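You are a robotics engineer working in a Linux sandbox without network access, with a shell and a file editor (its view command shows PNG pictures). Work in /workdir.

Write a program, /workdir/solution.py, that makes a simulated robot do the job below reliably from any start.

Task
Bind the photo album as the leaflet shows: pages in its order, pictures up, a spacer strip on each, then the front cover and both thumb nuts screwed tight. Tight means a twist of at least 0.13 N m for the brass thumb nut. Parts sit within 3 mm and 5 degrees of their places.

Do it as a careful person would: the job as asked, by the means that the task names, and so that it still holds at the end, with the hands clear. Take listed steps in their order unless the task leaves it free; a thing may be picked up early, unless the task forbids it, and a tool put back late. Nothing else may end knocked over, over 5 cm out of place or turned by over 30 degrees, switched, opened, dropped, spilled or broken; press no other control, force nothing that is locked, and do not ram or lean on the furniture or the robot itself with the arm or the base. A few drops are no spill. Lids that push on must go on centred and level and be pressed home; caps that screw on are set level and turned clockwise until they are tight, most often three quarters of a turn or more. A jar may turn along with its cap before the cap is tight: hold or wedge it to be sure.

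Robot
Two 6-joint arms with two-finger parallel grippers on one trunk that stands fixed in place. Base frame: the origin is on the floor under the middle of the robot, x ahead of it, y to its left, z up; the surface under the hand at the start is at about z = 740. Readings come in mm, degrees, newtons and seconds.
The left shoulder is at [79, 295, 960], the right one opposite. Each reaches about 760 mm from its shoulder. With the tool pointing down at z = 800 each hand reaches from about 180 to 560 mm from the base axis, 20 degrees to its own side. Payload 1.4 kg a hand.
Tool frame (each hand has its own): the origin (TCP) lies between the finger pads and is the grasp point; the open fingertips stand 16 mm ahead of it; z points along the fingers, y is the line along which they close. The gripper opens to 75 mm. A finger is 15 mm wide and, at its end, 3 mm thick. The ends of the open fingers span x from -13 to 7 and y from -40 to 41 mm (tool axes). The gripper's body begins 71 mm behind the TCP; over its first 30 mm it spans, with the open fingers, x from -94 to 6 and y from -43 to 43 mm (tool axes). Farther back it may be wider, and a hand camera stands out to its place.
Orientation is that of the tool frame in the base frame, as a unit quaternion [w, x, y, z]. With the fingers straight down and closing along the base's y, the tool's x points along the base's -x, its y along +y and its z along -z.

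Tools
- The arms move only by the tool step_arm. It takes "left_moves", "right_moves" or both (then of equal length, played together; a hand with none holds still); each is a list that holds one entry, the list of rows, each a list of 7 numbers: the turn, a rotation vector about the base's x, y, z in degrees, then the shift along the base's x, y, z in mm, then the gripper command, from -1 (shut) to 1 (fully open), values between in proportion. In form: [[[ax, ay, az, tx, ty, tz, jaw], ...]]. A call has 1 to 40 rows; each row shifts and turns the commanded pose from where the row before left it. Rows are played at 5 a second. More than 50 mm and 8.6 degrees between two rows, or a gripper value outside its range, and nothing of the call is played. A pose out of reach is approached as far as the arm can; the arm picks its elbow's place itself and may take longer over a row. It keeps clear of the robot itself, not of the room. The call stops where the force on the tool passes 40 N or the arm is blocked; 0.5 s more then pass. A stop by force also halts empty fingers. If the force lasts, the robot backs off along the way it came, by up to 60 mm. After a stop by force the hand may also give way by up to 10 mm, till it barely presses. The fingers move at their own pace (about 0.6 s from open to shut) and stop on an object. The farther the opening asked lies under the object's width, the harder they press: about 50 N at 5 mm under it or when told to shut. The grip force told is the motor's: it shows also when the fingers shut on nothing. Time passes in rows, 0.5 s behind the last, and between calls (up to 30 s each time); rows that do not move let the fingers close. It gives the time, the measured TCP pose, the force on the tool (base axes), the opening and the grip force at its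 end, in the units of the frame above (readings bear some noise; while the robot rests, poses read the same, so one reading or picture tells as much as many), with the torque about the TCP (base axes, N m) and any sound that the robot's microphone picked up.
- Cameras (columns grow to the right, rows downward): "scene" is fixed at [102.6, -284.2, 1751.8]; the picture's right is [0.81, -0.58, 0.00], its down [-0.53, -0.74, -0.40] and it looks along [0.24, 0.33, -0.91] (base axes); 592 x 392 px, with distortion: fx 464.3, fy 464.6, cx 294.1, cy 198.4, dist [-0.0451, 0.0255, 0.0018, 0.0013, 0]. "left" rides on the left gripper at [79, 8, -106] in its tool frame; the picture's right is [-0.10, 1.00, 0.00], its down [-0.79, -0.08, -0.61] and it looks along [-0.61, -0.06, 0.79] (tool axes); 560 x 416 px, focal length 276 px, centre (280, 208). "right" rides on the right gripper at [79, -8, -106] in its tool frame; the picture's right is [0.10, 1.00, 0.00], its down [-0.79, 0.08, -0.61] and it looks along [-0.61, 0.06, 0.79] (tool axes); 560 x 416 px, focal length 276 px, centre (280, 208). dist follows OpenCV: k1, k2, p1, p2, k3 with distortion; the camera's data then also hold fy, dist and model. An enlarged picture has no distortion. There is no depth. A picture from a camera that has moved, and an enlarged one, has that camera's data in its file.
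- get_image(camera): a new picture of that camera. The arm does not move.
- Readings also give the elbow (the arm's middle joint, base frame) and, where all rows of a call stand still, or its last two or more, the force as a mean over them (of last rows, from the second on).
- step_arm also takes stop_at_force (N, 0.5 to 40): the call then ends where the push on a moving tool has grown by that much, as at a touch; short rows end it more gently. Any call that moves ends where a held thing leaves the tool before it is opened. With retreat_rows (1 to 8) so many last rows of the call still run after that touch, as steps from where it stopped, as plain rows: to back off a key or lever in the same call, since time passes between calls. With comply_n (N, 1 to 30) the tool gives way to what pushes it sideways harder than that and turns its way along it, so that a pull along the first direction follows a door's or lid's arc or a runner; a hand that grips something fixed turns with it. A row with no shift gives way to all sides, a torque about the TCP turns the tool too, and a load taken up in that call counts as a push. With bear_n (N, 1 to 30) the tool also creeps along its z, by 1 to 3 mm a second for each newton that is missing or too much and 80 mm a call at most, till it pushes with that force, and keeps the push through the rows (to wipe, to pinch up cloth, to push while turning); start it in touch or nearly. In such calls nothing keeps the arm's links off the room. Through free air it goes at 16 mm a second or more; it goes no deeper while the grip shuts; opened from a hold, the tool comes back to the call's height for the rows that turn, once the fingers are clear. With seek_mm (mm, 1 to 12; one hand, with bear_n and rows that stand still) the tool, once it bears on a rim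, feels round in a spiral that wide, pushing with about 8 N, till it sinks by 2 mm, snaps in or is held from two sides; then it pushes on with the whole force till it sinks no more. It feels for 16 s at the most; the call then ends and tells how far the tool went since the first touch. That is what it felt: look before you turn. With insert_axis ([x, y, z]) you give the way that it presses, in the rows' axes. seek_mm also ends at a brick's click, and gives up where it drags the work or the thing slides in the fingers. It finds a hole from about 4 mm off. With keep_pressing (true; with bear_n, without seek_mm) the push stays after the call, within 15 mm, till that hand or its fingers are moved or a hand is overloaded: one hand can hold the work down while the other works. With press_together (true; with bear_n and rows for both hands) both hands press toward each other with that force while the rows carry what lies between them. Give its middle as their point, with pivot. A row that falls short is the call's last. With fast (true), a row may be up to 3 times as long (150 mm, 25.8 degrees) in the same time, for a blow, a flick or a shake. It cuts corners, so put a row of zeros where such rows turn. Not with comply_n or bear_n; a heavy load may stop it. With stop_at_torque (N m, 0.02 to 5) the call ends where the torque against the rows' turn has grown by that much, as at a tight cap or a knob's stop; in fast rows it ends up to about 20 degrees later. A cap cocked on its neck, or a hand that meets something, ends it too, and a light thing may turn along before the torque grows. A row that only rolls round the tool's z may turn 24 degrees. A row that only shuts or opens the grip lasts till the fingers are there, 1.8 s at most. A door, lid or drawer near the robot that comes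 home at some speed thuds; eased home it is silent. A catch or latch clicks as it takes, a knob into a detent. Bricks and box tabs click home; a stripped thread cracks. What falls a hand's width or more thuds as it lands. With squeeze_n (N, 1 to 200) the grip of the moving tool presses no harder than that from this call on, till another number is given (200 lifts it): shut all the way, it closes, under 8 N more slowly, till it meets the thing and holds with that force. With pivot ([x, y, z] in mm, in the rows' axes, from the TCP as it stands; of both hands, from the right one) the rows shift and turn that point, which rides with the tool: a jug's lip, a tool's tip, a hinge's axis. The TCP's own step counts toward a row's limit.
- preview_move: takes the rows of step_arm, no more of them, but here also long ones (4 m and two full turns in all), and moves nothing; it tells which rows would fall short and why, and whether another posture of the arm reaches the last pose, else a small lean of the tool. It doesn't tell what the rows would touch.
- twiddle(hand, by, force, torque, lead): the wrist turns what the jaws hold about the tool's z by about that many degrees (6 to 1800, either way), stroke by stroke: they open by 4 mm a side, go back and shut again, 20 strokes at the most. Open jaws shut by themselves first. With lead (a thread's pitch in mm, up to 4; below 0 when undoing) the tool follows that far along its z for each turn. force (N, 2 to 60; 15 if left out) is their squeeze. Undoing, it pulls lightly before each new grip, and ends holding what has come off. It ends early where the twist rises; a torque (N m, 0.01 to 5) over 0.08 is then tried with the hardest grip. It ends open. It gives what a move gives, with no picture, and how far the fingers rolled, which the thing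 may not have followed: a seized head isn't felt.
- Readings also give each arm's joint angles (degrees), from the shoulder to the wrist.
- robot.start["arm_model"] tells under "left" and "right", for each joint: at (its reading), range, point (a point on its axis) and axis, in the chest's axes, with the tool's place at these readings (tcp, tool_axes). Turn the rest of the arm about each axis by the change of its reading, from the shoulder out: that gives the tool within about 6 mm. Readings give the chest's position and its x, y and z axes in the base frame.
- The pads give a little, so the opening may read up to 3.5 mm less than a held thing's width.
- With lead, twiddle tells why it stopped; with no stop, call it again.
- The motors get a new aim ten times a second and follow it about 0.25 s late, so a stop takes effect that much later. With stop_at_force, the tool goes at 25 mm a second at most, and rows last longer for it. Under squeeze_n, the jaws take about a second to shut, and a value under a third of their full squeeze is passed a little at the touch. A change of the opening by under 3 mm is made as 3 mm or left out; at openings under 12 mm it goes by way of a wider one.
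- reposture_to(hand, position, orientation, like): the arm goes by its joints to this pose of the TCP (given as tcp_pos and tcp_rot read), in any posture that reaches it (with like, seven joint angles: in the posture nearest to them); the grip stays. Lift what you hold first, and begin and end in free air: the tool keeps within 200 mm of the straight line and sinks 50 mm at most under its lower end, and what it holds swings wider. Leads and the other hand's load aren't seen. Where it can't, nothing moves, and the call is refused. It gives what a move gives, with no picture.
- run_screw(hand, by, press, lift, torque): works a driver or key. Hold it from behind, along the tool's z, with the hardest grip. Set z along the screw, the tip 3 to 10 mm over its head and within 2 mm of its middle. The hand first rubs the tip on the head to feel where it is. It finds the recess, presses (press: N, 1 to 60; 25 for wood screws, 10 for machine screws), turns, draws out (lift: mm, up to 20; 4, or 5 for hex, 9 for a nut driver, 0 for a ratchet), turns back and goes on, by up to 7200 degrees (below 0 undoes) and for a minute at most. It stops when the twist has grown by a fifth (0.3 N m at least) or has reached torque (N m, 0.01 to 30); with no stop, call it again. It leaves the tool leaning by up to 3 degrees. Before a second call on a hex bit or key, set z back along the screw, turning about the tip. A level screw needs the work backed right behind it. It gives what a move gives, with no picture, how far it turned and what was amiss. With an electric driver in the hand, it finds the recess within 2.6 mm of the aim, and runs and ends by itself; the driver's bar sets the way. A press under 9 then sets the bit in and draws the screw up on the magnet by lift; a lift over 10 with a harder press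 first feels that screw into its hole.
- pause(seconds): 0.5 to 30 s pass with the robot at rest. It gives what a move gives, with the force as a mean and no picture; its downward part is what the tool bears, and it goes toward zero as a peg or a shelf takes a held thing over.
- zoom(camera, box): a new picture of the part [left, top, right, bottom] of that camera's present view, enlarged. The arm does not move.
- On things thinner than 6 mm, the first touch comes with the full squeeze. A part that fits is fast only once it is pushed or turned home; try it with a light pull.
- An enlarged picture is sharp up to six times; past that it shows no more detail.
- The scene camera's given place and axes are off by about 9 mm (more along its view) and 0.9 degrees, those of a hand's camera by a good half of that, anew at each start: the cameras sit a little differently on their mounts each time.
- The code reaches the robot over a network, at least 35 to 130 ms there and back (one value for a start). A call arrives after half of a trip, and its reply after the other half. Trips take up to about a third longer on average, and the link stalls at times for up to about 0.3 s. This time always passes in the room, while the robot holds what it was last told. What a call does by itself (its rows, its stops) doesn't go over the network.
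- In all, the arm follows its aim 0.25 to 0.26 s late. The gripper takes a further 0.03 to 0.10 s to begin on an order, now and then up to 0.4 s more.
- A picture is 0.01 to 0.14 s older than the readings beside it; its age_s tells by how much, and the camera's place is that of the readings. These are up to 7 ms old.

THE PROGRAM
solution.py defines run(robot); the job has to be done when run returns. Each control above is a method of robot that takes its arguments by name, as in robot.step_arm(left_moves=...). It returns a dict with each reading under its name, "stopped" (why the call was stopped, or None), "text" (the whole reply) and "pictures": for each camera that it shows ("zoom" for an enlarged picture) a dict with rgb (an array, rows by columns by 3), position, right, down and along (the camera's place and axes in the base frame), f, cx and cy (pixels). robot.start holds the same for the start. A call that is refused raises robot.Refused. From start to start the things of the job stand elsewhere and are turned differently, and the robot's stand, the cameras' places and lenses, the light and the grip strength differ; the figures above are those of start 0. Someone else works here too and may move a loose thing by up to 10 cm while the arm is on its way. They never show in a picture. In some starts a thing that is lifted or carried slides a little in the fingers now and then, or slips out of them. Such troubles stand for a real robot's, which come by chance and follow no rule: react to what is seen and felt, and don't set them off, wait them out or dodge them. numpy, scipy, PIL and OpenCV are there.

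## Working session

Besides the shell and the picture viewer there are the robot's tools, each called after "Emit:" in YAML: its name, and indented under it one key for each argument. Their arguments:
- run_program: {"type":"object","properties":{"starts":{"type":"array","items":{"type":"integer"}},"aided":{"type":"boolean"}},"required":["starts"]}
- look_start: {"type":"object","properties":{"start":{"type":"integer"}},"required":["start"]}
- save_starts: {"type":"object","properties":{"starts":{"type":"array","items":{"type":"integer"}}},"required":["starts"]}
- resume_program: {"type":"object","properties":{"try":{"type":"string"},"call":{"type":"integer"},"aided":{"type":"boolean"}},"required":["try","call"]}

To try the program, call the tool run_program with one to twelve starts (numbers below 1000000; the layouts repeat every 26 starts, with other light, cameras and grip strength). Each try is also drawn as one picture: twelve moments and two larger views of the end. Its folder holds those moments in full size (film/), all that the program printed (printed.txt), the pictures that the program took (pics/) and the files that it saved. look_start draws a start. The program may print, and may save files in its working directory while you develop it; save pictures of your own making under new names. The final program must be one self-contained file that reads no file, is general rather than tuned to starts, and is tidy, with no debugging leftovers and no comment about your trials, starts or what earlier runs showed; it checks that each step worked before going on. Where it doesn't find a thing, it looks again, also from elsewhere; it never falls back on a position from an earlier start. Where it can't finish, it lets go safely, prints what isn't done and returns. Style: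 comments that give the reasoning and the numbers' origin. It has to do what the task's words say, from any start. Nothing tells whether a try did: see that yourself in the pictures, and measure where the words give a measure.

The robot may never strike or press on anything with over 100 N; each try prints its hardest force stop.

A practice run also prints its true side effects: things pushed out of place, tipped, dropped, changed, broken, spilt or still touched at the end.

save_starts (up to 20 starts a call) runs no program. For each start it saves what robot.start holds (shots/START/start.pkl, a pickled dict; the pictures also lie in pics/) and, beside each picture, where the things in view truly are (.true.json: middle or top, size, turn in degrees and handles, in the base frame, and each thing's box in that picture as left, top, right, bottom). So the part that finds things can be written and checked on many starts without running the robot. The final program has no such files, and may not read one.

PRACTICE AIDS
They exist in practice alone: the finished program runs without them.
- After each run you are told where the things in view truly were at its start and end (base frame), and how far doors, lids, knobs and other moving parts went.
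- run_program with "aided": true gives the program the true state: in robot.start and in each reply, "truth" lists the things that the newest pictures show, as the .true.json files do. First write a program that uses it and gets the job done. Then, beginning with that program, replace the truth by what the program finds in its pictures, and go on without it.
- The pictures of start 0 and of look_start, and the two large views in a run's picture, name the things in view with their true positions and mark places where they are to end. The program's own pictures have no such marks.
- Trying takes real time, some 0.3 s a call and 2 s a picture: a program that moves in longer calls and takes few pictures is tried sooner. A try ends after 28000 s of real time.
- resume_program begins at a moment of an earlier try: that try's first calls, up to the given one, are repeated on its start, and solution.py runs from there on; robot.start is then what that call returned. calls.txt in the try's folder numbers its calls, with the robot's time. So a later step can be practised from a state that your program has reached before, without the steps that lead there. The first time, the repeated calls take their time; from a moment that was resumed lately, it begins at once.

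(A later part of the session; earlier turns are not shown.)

```bash
cd /workdir && ls -la . src dev runs v | head -120 && cat src/a_geom.py && cat dev/base.py
```

```text
.:
total 44
drwxr-xr-x  9 agent agent 4096 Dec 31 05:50 .
drwxr-xr-x 22 root  root  4096 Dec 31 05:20 ..
drwxr-xr-x  3 agent agent 4096 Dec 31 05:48 dev
-rw-r--r--  1 agent agent  564 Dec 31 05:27 mont.py
drwxr-xr-x  2 agent agent 4096 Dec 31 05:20 pics
drwxr-xr-x 13 agent agent 4096 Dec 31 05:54 runs
drwxr-xr-x 28 agent agent 4096 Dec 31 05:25 shots
-rw-r--r--  1 agent agent  292 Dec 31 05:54 solution.py
drwxr-xr-x  2 agent agent 4096 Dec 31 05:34 src
drwxr-xr-x  3 agent agent 4096 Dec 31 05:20 start0
drwxr-xr-x  2 agent agent 4096 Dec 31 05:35 v

dev:
total 52
drwxr-xr-x 3 agent agent 4096 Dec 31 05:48 .
drwxr-xr-x 9 agent agent 4096 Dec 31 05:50 ..
drwxr-xr-x 2 agent agent 4096 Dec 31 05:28 __pycache__
-rw-r--r-- 1 agent agent 1779 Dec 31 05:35 ba.py
-rw-r--r-- 1 agent agent 3874 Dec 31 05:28 base.py
-rw-r--r-- 1 agent agent 2237 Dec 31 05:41 kin.py
-rw-r--r-- 1 agent agent 1732 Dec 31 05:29 meas.py
-rw-r--r-- 1 agent agent 1740 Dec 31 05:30 ortho.py
-rw-r--r-- 1 agent agent 1162 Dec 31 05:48 plot.py
-rw-r--r-- 1 agent agent 1544 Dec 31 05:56 t.py
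-rw-r--r-- 1 agent agent 9648 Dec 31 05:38 vis0.py

runs:
total 52
drwxr-xr-x 13 agent agent 4096 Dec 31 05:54 .
drwxr-xr-x  9 agent agent 4096 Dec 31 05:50 ..
drwxr-xr-x  4 agent agent 4096 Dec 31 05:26 003_start0
drwxr-xr-x  4 agent agent 4096 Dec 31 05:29 004_start0
drwxr-xr-x  4 agent agent 4096 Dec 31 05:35 005_start0
drwxr-xr-x  4 agent agent 4096 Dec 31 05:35 005_start4
drwxr-xr-x  4 agent agent 4096 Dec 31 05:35 005_start7
drwxr-xr-x  4 agent agent 4096 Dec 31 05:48 006_start4
drwxr-xr-x  4 agent agent 4096 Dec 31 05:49 007_start4
drwxr-xr-x  4 agent agent 4096 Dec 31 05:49 007_start7
drwxr-xr-x  4 agent agent 4096 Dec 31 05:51 008_start4
drwxr-xr-x  4 agent agent 4096 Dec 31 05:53 009_start4
drwxr-xr-x  4 agent agent 4096 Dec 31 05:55 010_start4

src:
total 12
drwxr-xr-x 2 agent agent 4096 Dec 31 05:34 .
drwxr-xr-x 9 agent agent 4096 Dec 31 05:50 ..
-rw-r--r-- 1 agent agent 1279 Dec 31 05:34 a_geom.py

v:
total 17096
drwxr-xr-x 2 agent agent    4096 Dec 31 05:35 .
drwxr-xr-x 9 agent agent    4096 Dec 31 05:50 ..
-rw-r--r-- 1 agent agent  319653 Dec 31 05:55 a.png
-rw-r--r-- 1 agent agent 2725700 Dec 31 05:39 f0.png
-rw-r--r-- 1 agent agent 2863133 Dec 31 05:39 f4.png
-rw-r--r-- 1 agent agent 2521227 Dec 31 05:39 f7.png
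-rw-r--r-- 1 agent agent 3112268 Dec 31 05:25 m0.png
-rw-r--r-- 1 agent agent 3188840 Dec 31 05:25 m1.png
-rw-r--r-- 1 agent agent 2750572 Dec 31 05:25 m2.png
import itertools

import cv2
import numpy as np
from scipy.optimize import least_squares
from scipy.spatial.transform import Rotation


# ---------------------------------------------------------------- rigid motions
# Poses are 4 x 4 matrices in mm; angles are in degrees throughout.

def turn(v):
    return cv2.Rodrigues(np.radians(np.asarray(v, float)))[0]


def turn_of(R):
    return Rotation.from_matrix(R[:3, :3]).as_rotvec(degrees=True)


def pose(p=(0, 0, 0), R=None):
    T = np.eye(4)
    T[:3, 3] = p
    if R is not None:
        T[:3, :3] = R[:3, :3]
    return T


def inv(T):
    return pose(-T[:3, :3].T @ T[:3, 3], T[:3, :3].T)


def apply(T, X):
    return np.asarray(X, float) @ T[:3, :3].T + T[:3, 3]


def motion(d, pivot):
    """The shift d[:3] together with the turn d[3:] about the pivot."""
    R = turn(d[3:])
    return pose(np.asarray(d[:3]) + pivot - R @ pivot, R)


def gap(A, B):
    """Shift and turn that lead from pose B to pose A."""
    return np.r_[A[:3, 3] - B[:3, 3], turn_of(A[:3, :3] @ B[:3, :3].T)]


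def norm(v):
    return np.linalg.norm(v, axis=-1)


def unit(v):
    v = np.asarray(v, float)
    return v / np.maximum(norm(v), 1e-9)[..., None]


DOWN = np.diag([-1.0, 1.0, -1.0])       # tool axes with the fingers straight down

import numpy as np, pickle, cv2, time
from scipy.spatial.transform import Rotation as Rot
np.set_printoptions(precision=2,suppress=True,linewidth=160)
def rv(v): return Rot.from_rotvec(np.asarray(v,float),degrees=True).as_matrix()
def vr(R): return Rot.from_matrix(R).as_rotvec(degrees=True)
def qR(q): return Rot.from_quat([q[1],q[2],q[3],q[0]]).as_matrix()
DOWN=np.diag([-1.,1,-1])
class Kin:
    def __init__(s,start,side):
        m=start['arm_model'][side]; ix=[0,1,3,4,5,6]; c=np.array(start['chest position'])
        s.q0=np.array(m['at'])[ix]; s.rng=np.array(m['range'])[ix]
        s.pt=np.array(m['point'])[ix]+c; s.ax=np.array(m['axis'])[ix]; s.ax/=np.linalg.norm(s.ax,axis=1)[:,None]
        s.p=np.array(m['tcp'])+c; s.R=Rot.from_matrix(np.array(m['tool_axes']).T).as_matrix()
    def fk(s,q,full=False):
        R=np.eye(3);t=np.zeros(3);P=[];A=[]
        for i in range(6):
            P.append(R@s.pt[i]+t);A.append(R@s.ax[i])
            r=cv2.Rodrigues(s.ax[i]*np.radians(q[i]-s.q0[i]))[0]
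            t=R@(s.pt[i]-r@s.pt[i])+t;R=R@r
        if full: return R@s.p+t,R@s.R,np.array(P),np.array(A)
        return R@s.p+t,R@s.R
    def ik(s,p,R,q=None,lim=True):
        q=(s.q0 if q is None else q).copy()
        for it in range(60):
            p1,R1,P,A=s.fk(q,True)
            e=np.r_[p-p1,200*cv2.Rodrigues(R@R1.T)[0].ravel()]
            if np.linalg.norm(e)<.05:break
            J=np.vstack([np.cross(A,p1-P).T,200*A.T])
            d=np.degrees(np.linalg.solve(J.T@J+25*np.eye(6),J.T@e))
            q=q+d*min(1,20/abs(d).max())
            if lim:q=np.clip(q,s.rng[:,0],s.rng[:,1])
        return q,np.linalg.norm(e)
class Dev:
    def __init__(s,robot):
        s.r=robot;s.last=robot.start;s.log=[]
        s.cmd={h:s.read(h) for h in('left','right')};s.jaw={'left':1,'right':1}
    def read(s,h): return np.array(s.last[h+'_tcp_pos']),qR(s.last[h+'_tcp_rot'])
    def q(s,h): return np.array(s.last[h+'_joint angles'])[[0,1,3,4,5,6]]
    def go(s,h,p=None,R=None,jaw=None,v=30,w=7,still=0,**kw):
        p0,R0=s.cmd[h];p=p0 if p is None else np.array(p,float);R=R0 if R is None else R
        if jaw is not None:s.jaw[h]=jaw
        a=vr(R@R0.T);d=p-p0
        n=int(max(1,np.ceil(np.linalg.norm(d)/v),np.ceil(np.linalg.norm(a)/w)))
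        rows=[[*map(float,a/n),*map(float,d/n),s.jaw[h]]]*n+[[0]*6+[s.jaw[h]]]*still
        for i in range(0,len(rows),40):
            s.last=s.r.step_arm(**{h+'_moves':[rows[i:i+40]]},**kw)
            if s.last['stopped']:print('STOP',s.last['stopped']);break
        s.cmd[h]=(p,R)
        return s.last
    def show(s,h,tag=''):
        p,R=s.read(h);print(tag,h,'t',s.last['time'],'cmd',s.cmd[h][0],'err',p-s.cmd[h][0],vr(R@s.cmd[h][1].T),'F',s.last[h+'_force'],s.last[h+'_torque'],'op',s.last[h+'_opening'],'q',s.q(h))
    def pic(s,cam,box=None,tag=''):
        r=s.r.get_image(camera=cam) if box is None else s.r.zoom(camera=cam,box=[float(b) for b in box])
        p=dict(r['pictures'][cam if box is None else 'zoom']);p.update(cam=cam,box=box,tag=tag,truth=r.get('truth'),state={k:v for k,v in s.last.items() if k not in('pictures','truth','text')},cmd=dict(s.cmd))
        s.log.append(p);return p
    def campose(s,cam):
        c=s.r.start['pictures'][cam]
        C=np.array([c['right'],c['down'],c['along']]).T
        if cam=='scene':return c['position'],C
        p0=np.array(s.r.start[cam+'_tcp_pos']);R0=qR(s.r.start[cam+'_tcp_rot']);p,R=s.read(cam)
        return p+R@R0.T@(c['position']-p0),R@R0.T@C
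    def zoom(s,cam,X,size,tag=''):
        c=s.r.start['pictures'][cam];o,C=s.campose(cam);x=C.T@(np.array(X)-o);H,W=c['rgb'].shape[:2]
        u=c['f']*x[0]/x[2]+c['cx'];v=c['f']*x[1]/x[2]+c['cy'];h=min(H/2,c['f']*size/2/x[2]);w=h*W/H
        u=np.clip(u,w,W-w);v=np.clip(v,h,H-h)
        return s.pic(cam,[u-w,v-h,u+w,v+h],tag)
    def save(s): pickle.dump(s.log,open('log.pkl','wb'))
```

```bash
cd /workdir && cat dev/vis0.py && cat dev/kin.py && cat solution.py
```

```text
import sys; sys.path.insert(0,'/workdir/src')
from a_geom import *
import pickle
np.set_printoptions(precision=2,suppress=True,linewidth=170)
COLOURS=dict(table=(225,195,135),mat=(135,135,135),wood=(215,170,115),blue=(75,98,145),brown=(115,78,53),pink=(200,125,140),yellow=(190,165,42),green=(90,150,68),orange=(195,103,37),purple=(115,78,152),white=(220,216,200),brass=(200,160,50),navy=(40,55,90),label=(215,195,160))
def feature(rgb):
    l=np.log(np.asarray(rgb,float)+12)
    return l@MIX
MIX=np.array([[.3,2.,1.],[.5,-2.,1.],[.2,0,-2.]],np.float32)
class Body:
    def __init__(s,T=None): s.T=np.eye(4) if T is None else T; s.boxes=[]; s.holes=[]; s.rods=[]
    def box(s,x,y,z,colour):
        s.boxes.append((np.array([min(x),min(y),min(z)],float),np.array([max(x),max(y),max(z)],float),feature(COLOURS[colour])));return s
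D0=dict(matx0=-185,matx1=125,maty0=-380,maty1=290,matz=747,jx=61,jy=83,bix=53.5,biy=75.5,box=60.4,boy=82.4,blx=37.4,bly=59.4,bz=785,r0=105,r1=275,r2=190,r3=275,rw=4,rs=35,kx=45,ky=14,cx=20,cy0=1.4,cy1=9.4,cz=769,hole=3.75,post=3,pz=813,py=64,px=33,top=822.5,topr=2.1,phx=45,phy0=-63,phy1=46,phz=4.5,pt=2,lean=2.6)
def build(D):
    g=type('g',(),D)
    b=Body().box((-190,130),(-385,295),(740,746),'table').box((g.matx0,g.matx1),(g.maty0,g.maty1),(746,g.matz),'mat').box((-g.jx,g.jx),(-g.jy,g.jy),(g.matz,782),'wood')
    for i in(-1,1):
        for j in(-1,1):
            b.box((i*g.bix,i*g.box),(j*g.bly,j*g.biy),(782,g.bz),'wood').box((i*g.blx,i*g.box),(j*g.biy,j*g.boy),(782,g.bz),'wood')
        b.box((20+i*g.rs-g.rw,20+i*g.rs+g.rw),(g.r0,g.r1),(g.matz,759),'wood').box((-115+i*g.rs-g.rw,-115+i*g.rs+g.rw),(g.r2,g.r3),(g.matz,759),'wood')
    out=[b]
    for (x,y),c in zip(itertools.product((45,-105),(-195,-265,-335)),('orange','pink','green','yellow','purple','navy')):
        b.box((x-g.kx,x+g.kx),(y-g.ky,y+g.ky),(g.matz,751),'wood')
        e=.5*(c=='navy')
        for j in(-1,1):b.box((x-g.cx,x+g.cx),(y+j*(g.cy0+e),y+j*(g.cy1+e)),(751,g.cz),'wood')
        t=3 if c=='navy' else g.pt
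        p=Body(pose((x,y,759),turn([-90-(g.lean if c!='navy' else 0),0,0]))@pose((0,-67,-t/2))).box((-53,53),(-75,75),(0,t),c)
        if c!='navy':p.box((-g.phx,g.phx),(g.phy0,g.phy1),(t,g.phz),'white')
        p.holes=[(i*g.px,g.py,g.hole) for i in(-1,1)];out.append(p)
    p=Body().box((-53,53),(-75,75),(782,785),'blue')
    p.rods=[(i*g.px,g.py,786,g.pz,g.post,g.top,g.topr) for i in(-1,1)];out.append(p)
    for x,y in((20,135),(20,195),(20,255),(-115,205),(-115,260)):
        p=Body(pose((x,y,759))).box((-53,53),(-10,10),(0,3),'brown');p.holes=[(i*g.px,0,g.hole) for i in(-1,1)];out.append(p)
    return out
class Picture:
    def __init__(s,d,T,mask=None):
        s.rgb=d['rgb'];s.f=d['f'];s.c=np.array([d['cx'],d['cy']])-.5;s.T=T;s.size=np.array(s.rgb.shape[1::-1]);s.mask=np.zeros(s.rgb.shape[:2],np.uint8) if mask is None else mask;s._g={}
    def project(s,X):
        x=(X-s.T[:3,3])@s.T[:3,:3];return s.f*x[...,:2]/np.maximum(x[...,2:],1e-3)+s.c
    def rays(s,u): return unit(np.concatenate([(u-s.c)/s.f,np.ones(u.shape[:-1]+(1,))],-1)@s.T[:3,:3].T)
    def slopes(s,sig):
        if sig not in s._g:
            I=s.rgb.astype(np.float32);B=cv2.GaussianBlur(I,(0,0),sig);L=cv2.GaussianBlur(I,(0,0),3*sig+3)+12
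            s._g[sig]=[(cv2.Sobel(B,-1,a,1-a)*(2.5*np.hypot(sig,1)/8)/L).astype(np.float32)@MIX for a in(1,0)]
        return s._g[sig]
    def strength(s,u,n,e,sig):
        u=u.astype(np.float32)
        gx,gy=(cv2.remap(g,u[...,0],u[...,1],cv2.INTER_LINEAR) for g in s.slopes(sig))
        g=gx*n[:,None,:1]+gy*n[:,None,1:]
        hue=norm(e[:,1:])>.3
        return np.where(hue[:,None],np.maximum(0,(g[...,1:]*unit(e[:,1:])[:,None]).sum(-1)*.6+.8*abs(g[...,0])),abs(g[...,0]))
def cast(bodies,o,d):
    best=np.full(len(d),1e5);col=np.tile(feature(COLOURS['table']),(len(d),1))
    for b in bodies:
        ob=apply(inv(b.T),o);db=d@b.T[:3,:3];db=np.where(abs(db)<1e-9,1e-9,db)
        for k,(lo,hi,c) in enumerate(b.boxes):
            t0=(lo-ob)/db;t1=(hi-ob)/db;a=np.minimum(t0,t1).max(1);z=np.maximum(t0,t1).min(1)
            hit=(a<z)&(a>0)&(a<best)
            if k==0:
                for x,y,r in b.holes: hit&=np.maximum(*(norm(ob[:2]+t[:,None]*db[:,:2]-(x,y)) for t in(a,z)))>r
            best[hit]=a[hit];col[hit]=c
    return best,col
def outline(b,eye,step,count=None):
    """points, tangents in body frame"""
    o=apply(inv(b.T),eye);X=[];D=[]
    def line(p,q):
        n=max(1,int(norm(q-p)/step));X.append(p+(q-p)*((np.arange(n)+.5)/n)[:,None]);D.append(np.tile(unit(q-p),(n,1)))
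    def ring(x,y,z,r,n=16):
        a=np.arange(n)*2*np.pi/n;X.append(np.c_[x+r*np.cos(a),y+r*np.sin(a),a*0+z]);D.append(np.c_[-np.sin(a),np.cos(a),a*0])
    for lo,hi,c in b.boxes:
        front=np.array([o<lo,o>hi]);lh=np.array([lo,hi])
        for k,i,j in itertools.product(range(3),(0,1),(0,1)):
            a,e=(k+1)%3,(k+2)%3
            if (front[i,a] or front[j,e]) and hi[k]-lo[k]>5:
                p=lo.copy();p[a]=lh[i,a];p[e]=lh[j,e];q=p.copy();q[k]=hi[k];line(p,q)
    for x,y,r in b.holes:
        for z in(b.boxes[0][0][2],b.boxes[0][1][2]):ring(x,y,z,r)
    for x,y,z0,z1,r,top,rt in b.rods:
        v=unit(o[:2]-(x,y))
        for sg in(-1,1):
            p=np.array([x-sg*r*v[1],y+sg*r*v[0],z0]);line(p,np.r_[p[:2],z1])
        ring(x,y,top,rt,10)
    return np.vstack(X),np.vstack(D)
def samples(pic,moving,others,step):
    o=pic.T[:3,3];X=[];D=[]
    for b in moving:
        x,d=outline(b,o,step);X.append(apply(b.T,x));D.append(d@b.T[:3,:3].T)
    X=np.vstack(X);D=np.vstack(D);u=pic.project(X);ix=np.flatnonzero(((u>3)&(u<pic.size-4)).all(1))
    ix=ix[pic.mask[u[ix,1].astype(int),u[ix,0].astype(int)]==0];X,D,u=X[ix],D[ix],u[ix]
    t=unit(pic.project(X+.1*D)-u);n=np.c_[-t[:,1],t[:,0]]
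    dist,col=cast(moving+others,o,pic.rays(np.vstack([u,u+.7*n,u-.7*n])));N=len(u)
    ok=dist[:N]>norm(X-o)-.3
    return X[ok],n[ok].astype(np.float32),(col[N:2*N]-col[2*N:])[ok].astype(np.float32),ix[ok]
def jac(pic,X,pivot):
    u=pic.project(X);return u,np.stack([(pic.project(apply(motion(.01*e,pivot),X))-u)/.01 for e in np.eye(6)],-1)
def search(pic,S,pivot,L,rng):
    X,n,e,_=S;k=rng.permutation(np.flatnonzero(norm(e[:,1:])>.3))[:300];X,n,e=X[k],n[k],e[k]
    u,J=jac(pic,X,pivot);spread=np.sqrt(((J@L)**2).sum((1,2)).mean()/2)
    # whiten so that later rounds shrink most where the picture is most sensitive
    w,V=np.linalg.eigh(np.einsum('nai,naj->ij',J@L,J@L)/len(X));w=np.sqrt(np.maximum(w,1e-9))
    P=rng.normal(size=(3000,6));P[0]=0
    for sig in(5,3,3,2,1.2):
        if sig>max(spread,2):continue
        sc=np.minimum(pic.strength(u[:,None]+np.einsum('nai,ki->nka',J@L,P,optimize=True),n,e,sig),.6).mean(0)-.002*(P**2).sum(1)
        top=P[np.argsort(-sc)[:25]]
        P=np.vstack([top,np.repeat(top,50,0)+(rng.normal(size=(1250,6))*np.minimum(.6,.7*sig/w))@V.T])
    return L@top[0]
def measure(pic,S,u,reach,sig=1.2):
    X,n,e,_=S;s=np.arange(-reach-1,reach+1.5,1.)
    g=pic.strength(u[:,None]+s[None,:,None]*n[:,None],n,e,sig)
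    a,b,c=g[:,:-2],g[:,1:-1],g[:,2:];peak=(b>=a)&(b>c)&(b>.1)
    return s[1:-1]+.5*(a-c)/np.minimum(a-2*b+c,-1e-6),np.where(peak,np.minimum(b,.6)/.6,0)*np.where(norm(e[:,1:])>.3,1,.4)[:,None]
def locate(pic,bodies,pivot,L,coarse=True):
    rng=np.random.default_rng(0);T0=pic.T.copy();d=np.zeros(6);step=max(2,7*(T0[2,3]-770)/pic.f)
    if coarse:d=search(pic,samples(pic,bodies,[],step),pivot,L,rng)
    W=np.linalg.inv(L@L.T)
    for scales in((4,3,2,1.5),(1.5,1,.8,.8)):
        pic.T=inv(motion(d,pivot))@T0;S=samples(pic,bodies,[],step);u,J=jac(pic,S[0],pivot);A=np.einsum('na,nai->ni',S[1],J)
        at,st=measure(pic,S,u,int(scales[0]*2+1));x=np.zeros(6);ar=np.arange(len(u))
        for sc in scales:
            for _ in range(3):
                r=at-(A@x)[:,None];w=st/(1+(r/sc)**2)**2;k=w.argmax(1);w=w[ar,k]
                H=(A.T*w)@A+W;x=np.linalg.solve(H,(A.T*w)@at[ar,k]-W@d)
        M=motion(d,pivot)@motion(x,pivot);d=np.r_[apply(M,pivot)-pivot,turn_of(M)]
    pic.T=inv(M)@T0;r=at[ar,k]-A@x;hue=norm(S[2][:,1:])>.3
    return dict(q=((abs(r)<1.2)&(w>0))[hue].mean(),n=hue.sum(),S=S,r=r,w=w,A=A,d=d)
def draw(pic,res,S=2):
    im=cv2.resize(pic.rgb,None,fx=S,fy=S,interpolation=cv2.INTER_CUBIC)
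    for u,r,w in zip(pic.project(res['S'][0]),res['r'],res['w']):cv2.circle(im,tuple(np.round(((u+.5)*S-.5)*8).astype(int)),10,(0,255,0) if abs(r)<1.2 and w>0 else(255,0,0),-1,cv2.LINE_AA,3)
    return im
def mk(p):
    T=pose(p['position']-p['A'],Rotation.from_matrix(np.array([p['right'],p['down'],p['along']]).T).as_matrix());pic=Picture(p,T)
    if p['cam']!='scene':
        for P in([(215,165),(225,340),(350,320),(340,165),(370,160),(540,320),(480,416),(60,416),(45,330),(190,170)],):cv2.fillPoly(pic.mask,[np.array(P)],1)
    return pic
if __name__=='__main__':
    import time
    for s in(0,4,7):
        Lg=pickle.load(open(f'../runs/005_start{s}/log.pkl','rb'));ims=[];t0=time.time();out=[]
        for i,p in enumerate(Lg):
            if i==0:out.append(None);continue
            pic=mk(p)
            if p['cam']=='scene':res=locate(pic,build(D0),pic.T[:3,3].copy(),np.diag([6,6,9,.7,.7,.7]))
            else:res=locate(pic,build(D0),pic.T[:3,3].copy(),np.diag([8,8,8,3,3,3.]))
            out.append((pic.T,res['q'],res['n']))
            if i in(1,2,7,20,50,60):ims.append(cv2.resize(draw(pic,res),(660,490),interpolation=cv2.INTER_AREA))
        print(s,time.time()-t0,np.array([o[1] for o in out[1:]]))
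        pickle.dump(out,open(f'../runs/005_start{s}/fit.pkl','wb'))
        cv2.imwrite(f'../v/f{s}.png',np.vstack([np.hstack(ims[:3]),np.hstack(ims[3:])])[...,::-1])
from base import Kin,qR
from vis0 import *
for s in(0,4,7):
    Lg=pickle.load(open(f'../runs/005_start{s}/log.pkl','rb'));F=pickle.load(open(f'../runs/005_start{s}/fit.pkl','rb'));st=pickle.load(open(f'../shots/{s}/start.pkl','rb'))
    for h in('left','right'):
        K=Kin(st,h);ix=[i for i,p in enumerate(Lg) if p['cam']==h]
        Q=np.array([np.array(Lg[i]['state'][h+'_joint angles'])[[0,1,3,4,5,6]] for i in ix]);QC=np.array([Lg[i]['qc'] for i in ix]);T=[pose(Lg[i]['A'])@F[i][0] for i in ix]
        E=inv(pose(*K.fk(Q[0])))@pose(Lg[0]['A'])@mk(Lg[ix[0]]).T
        e=np.array([gap(t,pose(*K.fk(q))@E) for t,q in zip(T,Q)]);print(s,h,'err mean',e.mean(0),'sd',e.std(0))
        print('  fk-read',np.std([gap(pose(*K.fk(q)),pose(Lg[i]['state'][h+'_tcp_pos'],qR(Lg[i]['state'][h+'_tcp_rot']))) for q,i in zip(Q,ix)],0))
        dQ=np.diff(np.vstack([K.q0,Q]),axis=0);big=abs(dQ)>3
        print('  q-qc +',np.array([(Q-QC)[big[:,j]&(dQ[:,j]>0),j].mean() for j in range(6)]),np.array([(Q-QC)[big[:,j]&(dQ[:,j]>0),j].std() for j in range(6)]),' -',np.array([(Q-QC)[big[:,j]&(dQ[:,j]<0),j].mean() for j in range(6)]),np.array([(Q-QC)[big[:,j]&(dQ[:,j]<0),j].std() for j in range(6)]))
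        def grav(q):
            p,R,P,A=K.fk(q,True);C=[(P[1]+P[2])/2,(P[2]+P[3])/2,(P[3]+P[4])/2,(P[4]+P[5])/2,p+R@[-40,0,-90]];m=[1.47,.98,.47,.4,.7]
            return np.array([0]+[sum(mm*9.81e-3*np.cross(c-P[j],[0,0,-1])@A[j] for c,mm in zip(C[j-1:],m[j-1:])) for j in range(1,6)])
        G=np.array([grav(q) for q in Q]);Sg=np.sign(dQ)
        def res(x,mode):
            o=[]
            for q,t,g,sg in zip(Q,T,G,Sg):
                dq=x[:6]+(mode>0)*x[12:18]*g+(mode>1)*x[18:24]*np.tanh(g/.05)+(mode>2)*x[24:30]*sg+(mode>3)*x[30:36]*(q-Q.mean(0))/100
                o.append(gap(t,pose(x[36:39])@pose(*K.fk(q+dq))@E@motion(x[6:12],np.zeros(3)))*[1,1,1,4,4,4])
            return np.r_[np.ravel(o),x[:6]*.1,x[6:12]*.1,x[12:36]*.5,x[36:]*.03,x[9:12]*2]
        for mode in (0,1,3):
            r=least_squares(res,np.zeros(42),args=(mode,),loss='soft_l1');e=r.fun[:6*len(Q)].reshape(-1,6)/[1,1,1,4,4,4]
            print('  ',mode,1.48*np.median(abs(e),0),e.std(0))
            if mode==1:print(r.x.reshape(-1,6)[[0,1,2,6]].ravel())
import sys; sys.path.insert(0,'/workdir/dev')
from base import *
def run(robot):
    d=Dev(robot);h='left'
    d.go(h,[470,130,870],DOWN,still=2)
    for st in [[0,.25,0]]*22+[[0,-.25,0]]*22+[[.25,0,0]]*16+[[0,0,-.5]]*24:
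        d.go(h,d.cmd[h][0]+st);d.pic(h,[170,60,330,180])
    d.save()
```

View /workdir/start0/pics/000_scene.png

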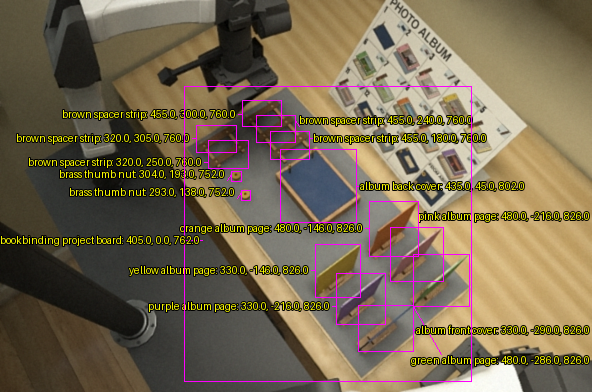

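```bash
cd /workdir && ls runs/004_start0/pics runs/003_start0/pics runs/009_start4/pics | head -120; cat mont.py; cat dev/t.py; cat dev/plot.py
```

```text
runs/003_start0/pics:
000_left.json
000_left.png
000_right.json
000_right.png
000_scene.json
000_scene.png
001_zoom.json
001_zoom.png
002_zoom.json
002_zoom.png
003_zoom.json
003_zoom.png
004_zoom.json
004_zoom.png
005_zoom.json
005_zoom.png
006_zoom.json
006_zoom.png
007_zoom.json
007_zoom.png
008_zoom.json
008_zoom.png
009_zoom.json
009_zoom.png

runs/004_start0/pics:
000_left.json
000_left.png
000_right.json
000_right.png
000_scene.json
000_scene.png
004_left.json
004_left.png
005_zoom.json
005_zoom.png
006_zoom.json
006_zoom.png
007_zoom.json
007_zoom.png
062_left.json
062_left.png
063_zoom.json
063_zoom.png
064_zoom.json
064_zoom.png
065_zoom.json
065_zoom.png
067_left.json
067_left.png
068_zoom.json
068_zoom.png
071_right.json
071_right.png
072_zoom.json
072_zoom.png
073_zoom.json
073_zoom.png
074_zoom.json
074_zoom.png

runs/009_start4/pics:
000_left.json
000_left.png
000_right.json
000_right.png
000_scene.json
000_scene.png
002_left.json
002_left.png
003_zoom.json
003_zoom.png
004_zoom.json
004_zoom.png
007_zoom.json
007_zoom.png
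008_zoom.json
008_zoom.png
010_zoom.json
010_zoom.png
011_zoom.json
011_zoom.png
import sys
from PIL import Image, ImageDraw
# usage: mont.py out cols scale files...
out,cols,sc=sys.argv[1],int(sys.argv[2]),float(sys.argv[3])
ims=[Image.open(f).convert('RGB') for f in sys.argv[4:]]
ims=[i.resize((int(i.width*sc),int(i.height*sc)),Image.LANCZOS) for i in ims]
w=max(i.width for i in ims);h=max(i.height for i in ims)
rows=(len(ims)+cols-1)//cols
M=Image.new('RGB',(w*cols,h*rows))
for k,(i,f) in enumerate(zip(ims,sys.argv[4:])):
    ImageDraw.Draw(i).text((2,2),f.split('/')[-1],fill=(0,255,0))
    M.paste(i,(k%cols*w,k//cols*h))
M.save(out)
from base import *
st=pickle.load(open('../shots/4/start.pkl','rb'));KL=Kin(st,'left');KR=Kin(st,'right')
import json
print(sorted(set((lambda t:(t[0]+105,t[1]+335))([x for x in json.load(open(f'../shots/{s}/pics/000_scene.true.json'))['things'] if 'front' in x['name']][0]['centre'])+(s,) for s in range(26))))
def ok(K,p,R):
    q,e=K.ik(np.array(p,float),R,np.array([20,40,70,50,90,0.]));m=np.minimum(q-K.rng[:,0],K.rng[:,1]-q)
    return e<.5 and m.min()>4 and q[2]>28
def rngs(v):return f'{min(v)}..{max(v)}' if v else '-'
for A in((435,45),(435,95),(485,-5),(485,145),(535,-5),(535,95)):
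    A=np.array([*A,0]);print(A)
    T=range(-10,50,5)
    print(' spacer place',rngs([t for t in T if ok(KL,A+[0,64,860],rv([0,-t,0])@DOWN)]),'pick',[rngs([t for t in T if all(ok(KL,A+[x,y,z],rv([0,-t,0])@DOWN) for z in(770,830))]) for x,y in((20,135),(20,255),(-115,205),(-115,260))])
    print(' page pick',[rngs([t for t in T if all(ok(KR,A+[x-15,y,z],rv([0,-t,0])@DOWN) for z in(890,935))]) for x in(45,-105) for y in(-195,-265,-335)])
    for th in(0,15,25,35):
        o=[]
        for al in range(0,36,3):
            P=rv([-al,0,0]);R=rv([90-al,0,0])@rv([0,-th,0])@DOWN
            if ok(KR,A+[0,64,818]+P@[-15,-128,0],R):o.append(al)
        print('  th',th,'alpha',rngs(o),end='')
    print()
    for x in(-33,33):print(' nut',x,[(t,rngs([y for y in range(-150,110,10) if ok(KL,A+[x,64,835],rv([0,0,y])@rv([0,-t,0])@DOWN)]),sum(ok(KL,A+[x,64,835],rv([0,0,y])@rv([0,-t,0])@DOWN) for y in range(-150,110,10))) for t in(0,10,15,20,25,30,40)])
import numpy as np,cv2
COL=[(200,0,0),(0,140,0),(0,0,220),(200,120,0),(150,0,150),(0,150,150)]
def plot(series,title='',w=330,h=300,line=False):
    im=np.full((h,w,3),255,np.uint8);X=np.concatenate([s[0] for s in series]);Y=np.concatenate([s[1] for s in series])
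    x0,x1,y0,y1=X.min(),X.max()+1e-9,Y.min(),Y.max()+1e-9
    f=lambda x,y:(int(35+(x-x0)/(x1-x0)*(w-45)),int(h-20-(y-y0)/(y1-y0)*(h-40)))
    for ax,(a,b) in enumerate(((x0,x1),(y0,y1))):
        st=10**np.floor(np.log10((b-a)/2));st*=1 if (b-a)/st<8 else 2 if (b-a)/st<14 else 5
        for t in np.arange(np.ceil(a/st)*st,b,st):
            p,q=(f(t,y0),f(t,y1)) if ax==0 else (f(x0,t),f(x1,t));cv2.line(im,p,q,(150,)*3 if abs(t)<1e-9 else (225,)*3)
            cv2.putText(im,'%g'%round(t,4),(p[0]-8,h-5) if ax==0 else (0,p[1]+3),0,.35,(0,0,0))
    for k,(x,y) in enumerate(series):
        P=[f(a,b) for a,b in zip(x,y)]
        for p in P:cv2.circle(im,p,2,COL[k%6],-1)
        if line:cv2.polylines(im,[np.array(P)],False,COL[k%6])
    cv2.putText(im,title,(40,12),0,.45,(0,0,0));return im
def save(rows,f='/workdir/v/a.png'):cv2.imwrite(f,np.vstack([np.hstack(r) for r in rows])[...,::-1])
```

```bash
cd /workdir && python3 mont.py v/a.png 3 0.9 runs/003_start0/pics/00[1-9]_zoom.png && python3 mont.py v/b.png 3 0.9 runs/009_start4/pics/002_left.png runs/009_start4/pics/00[3478]_zoom.png runs/004_start0/pics/071_right.png
```

```text
(no output)
```

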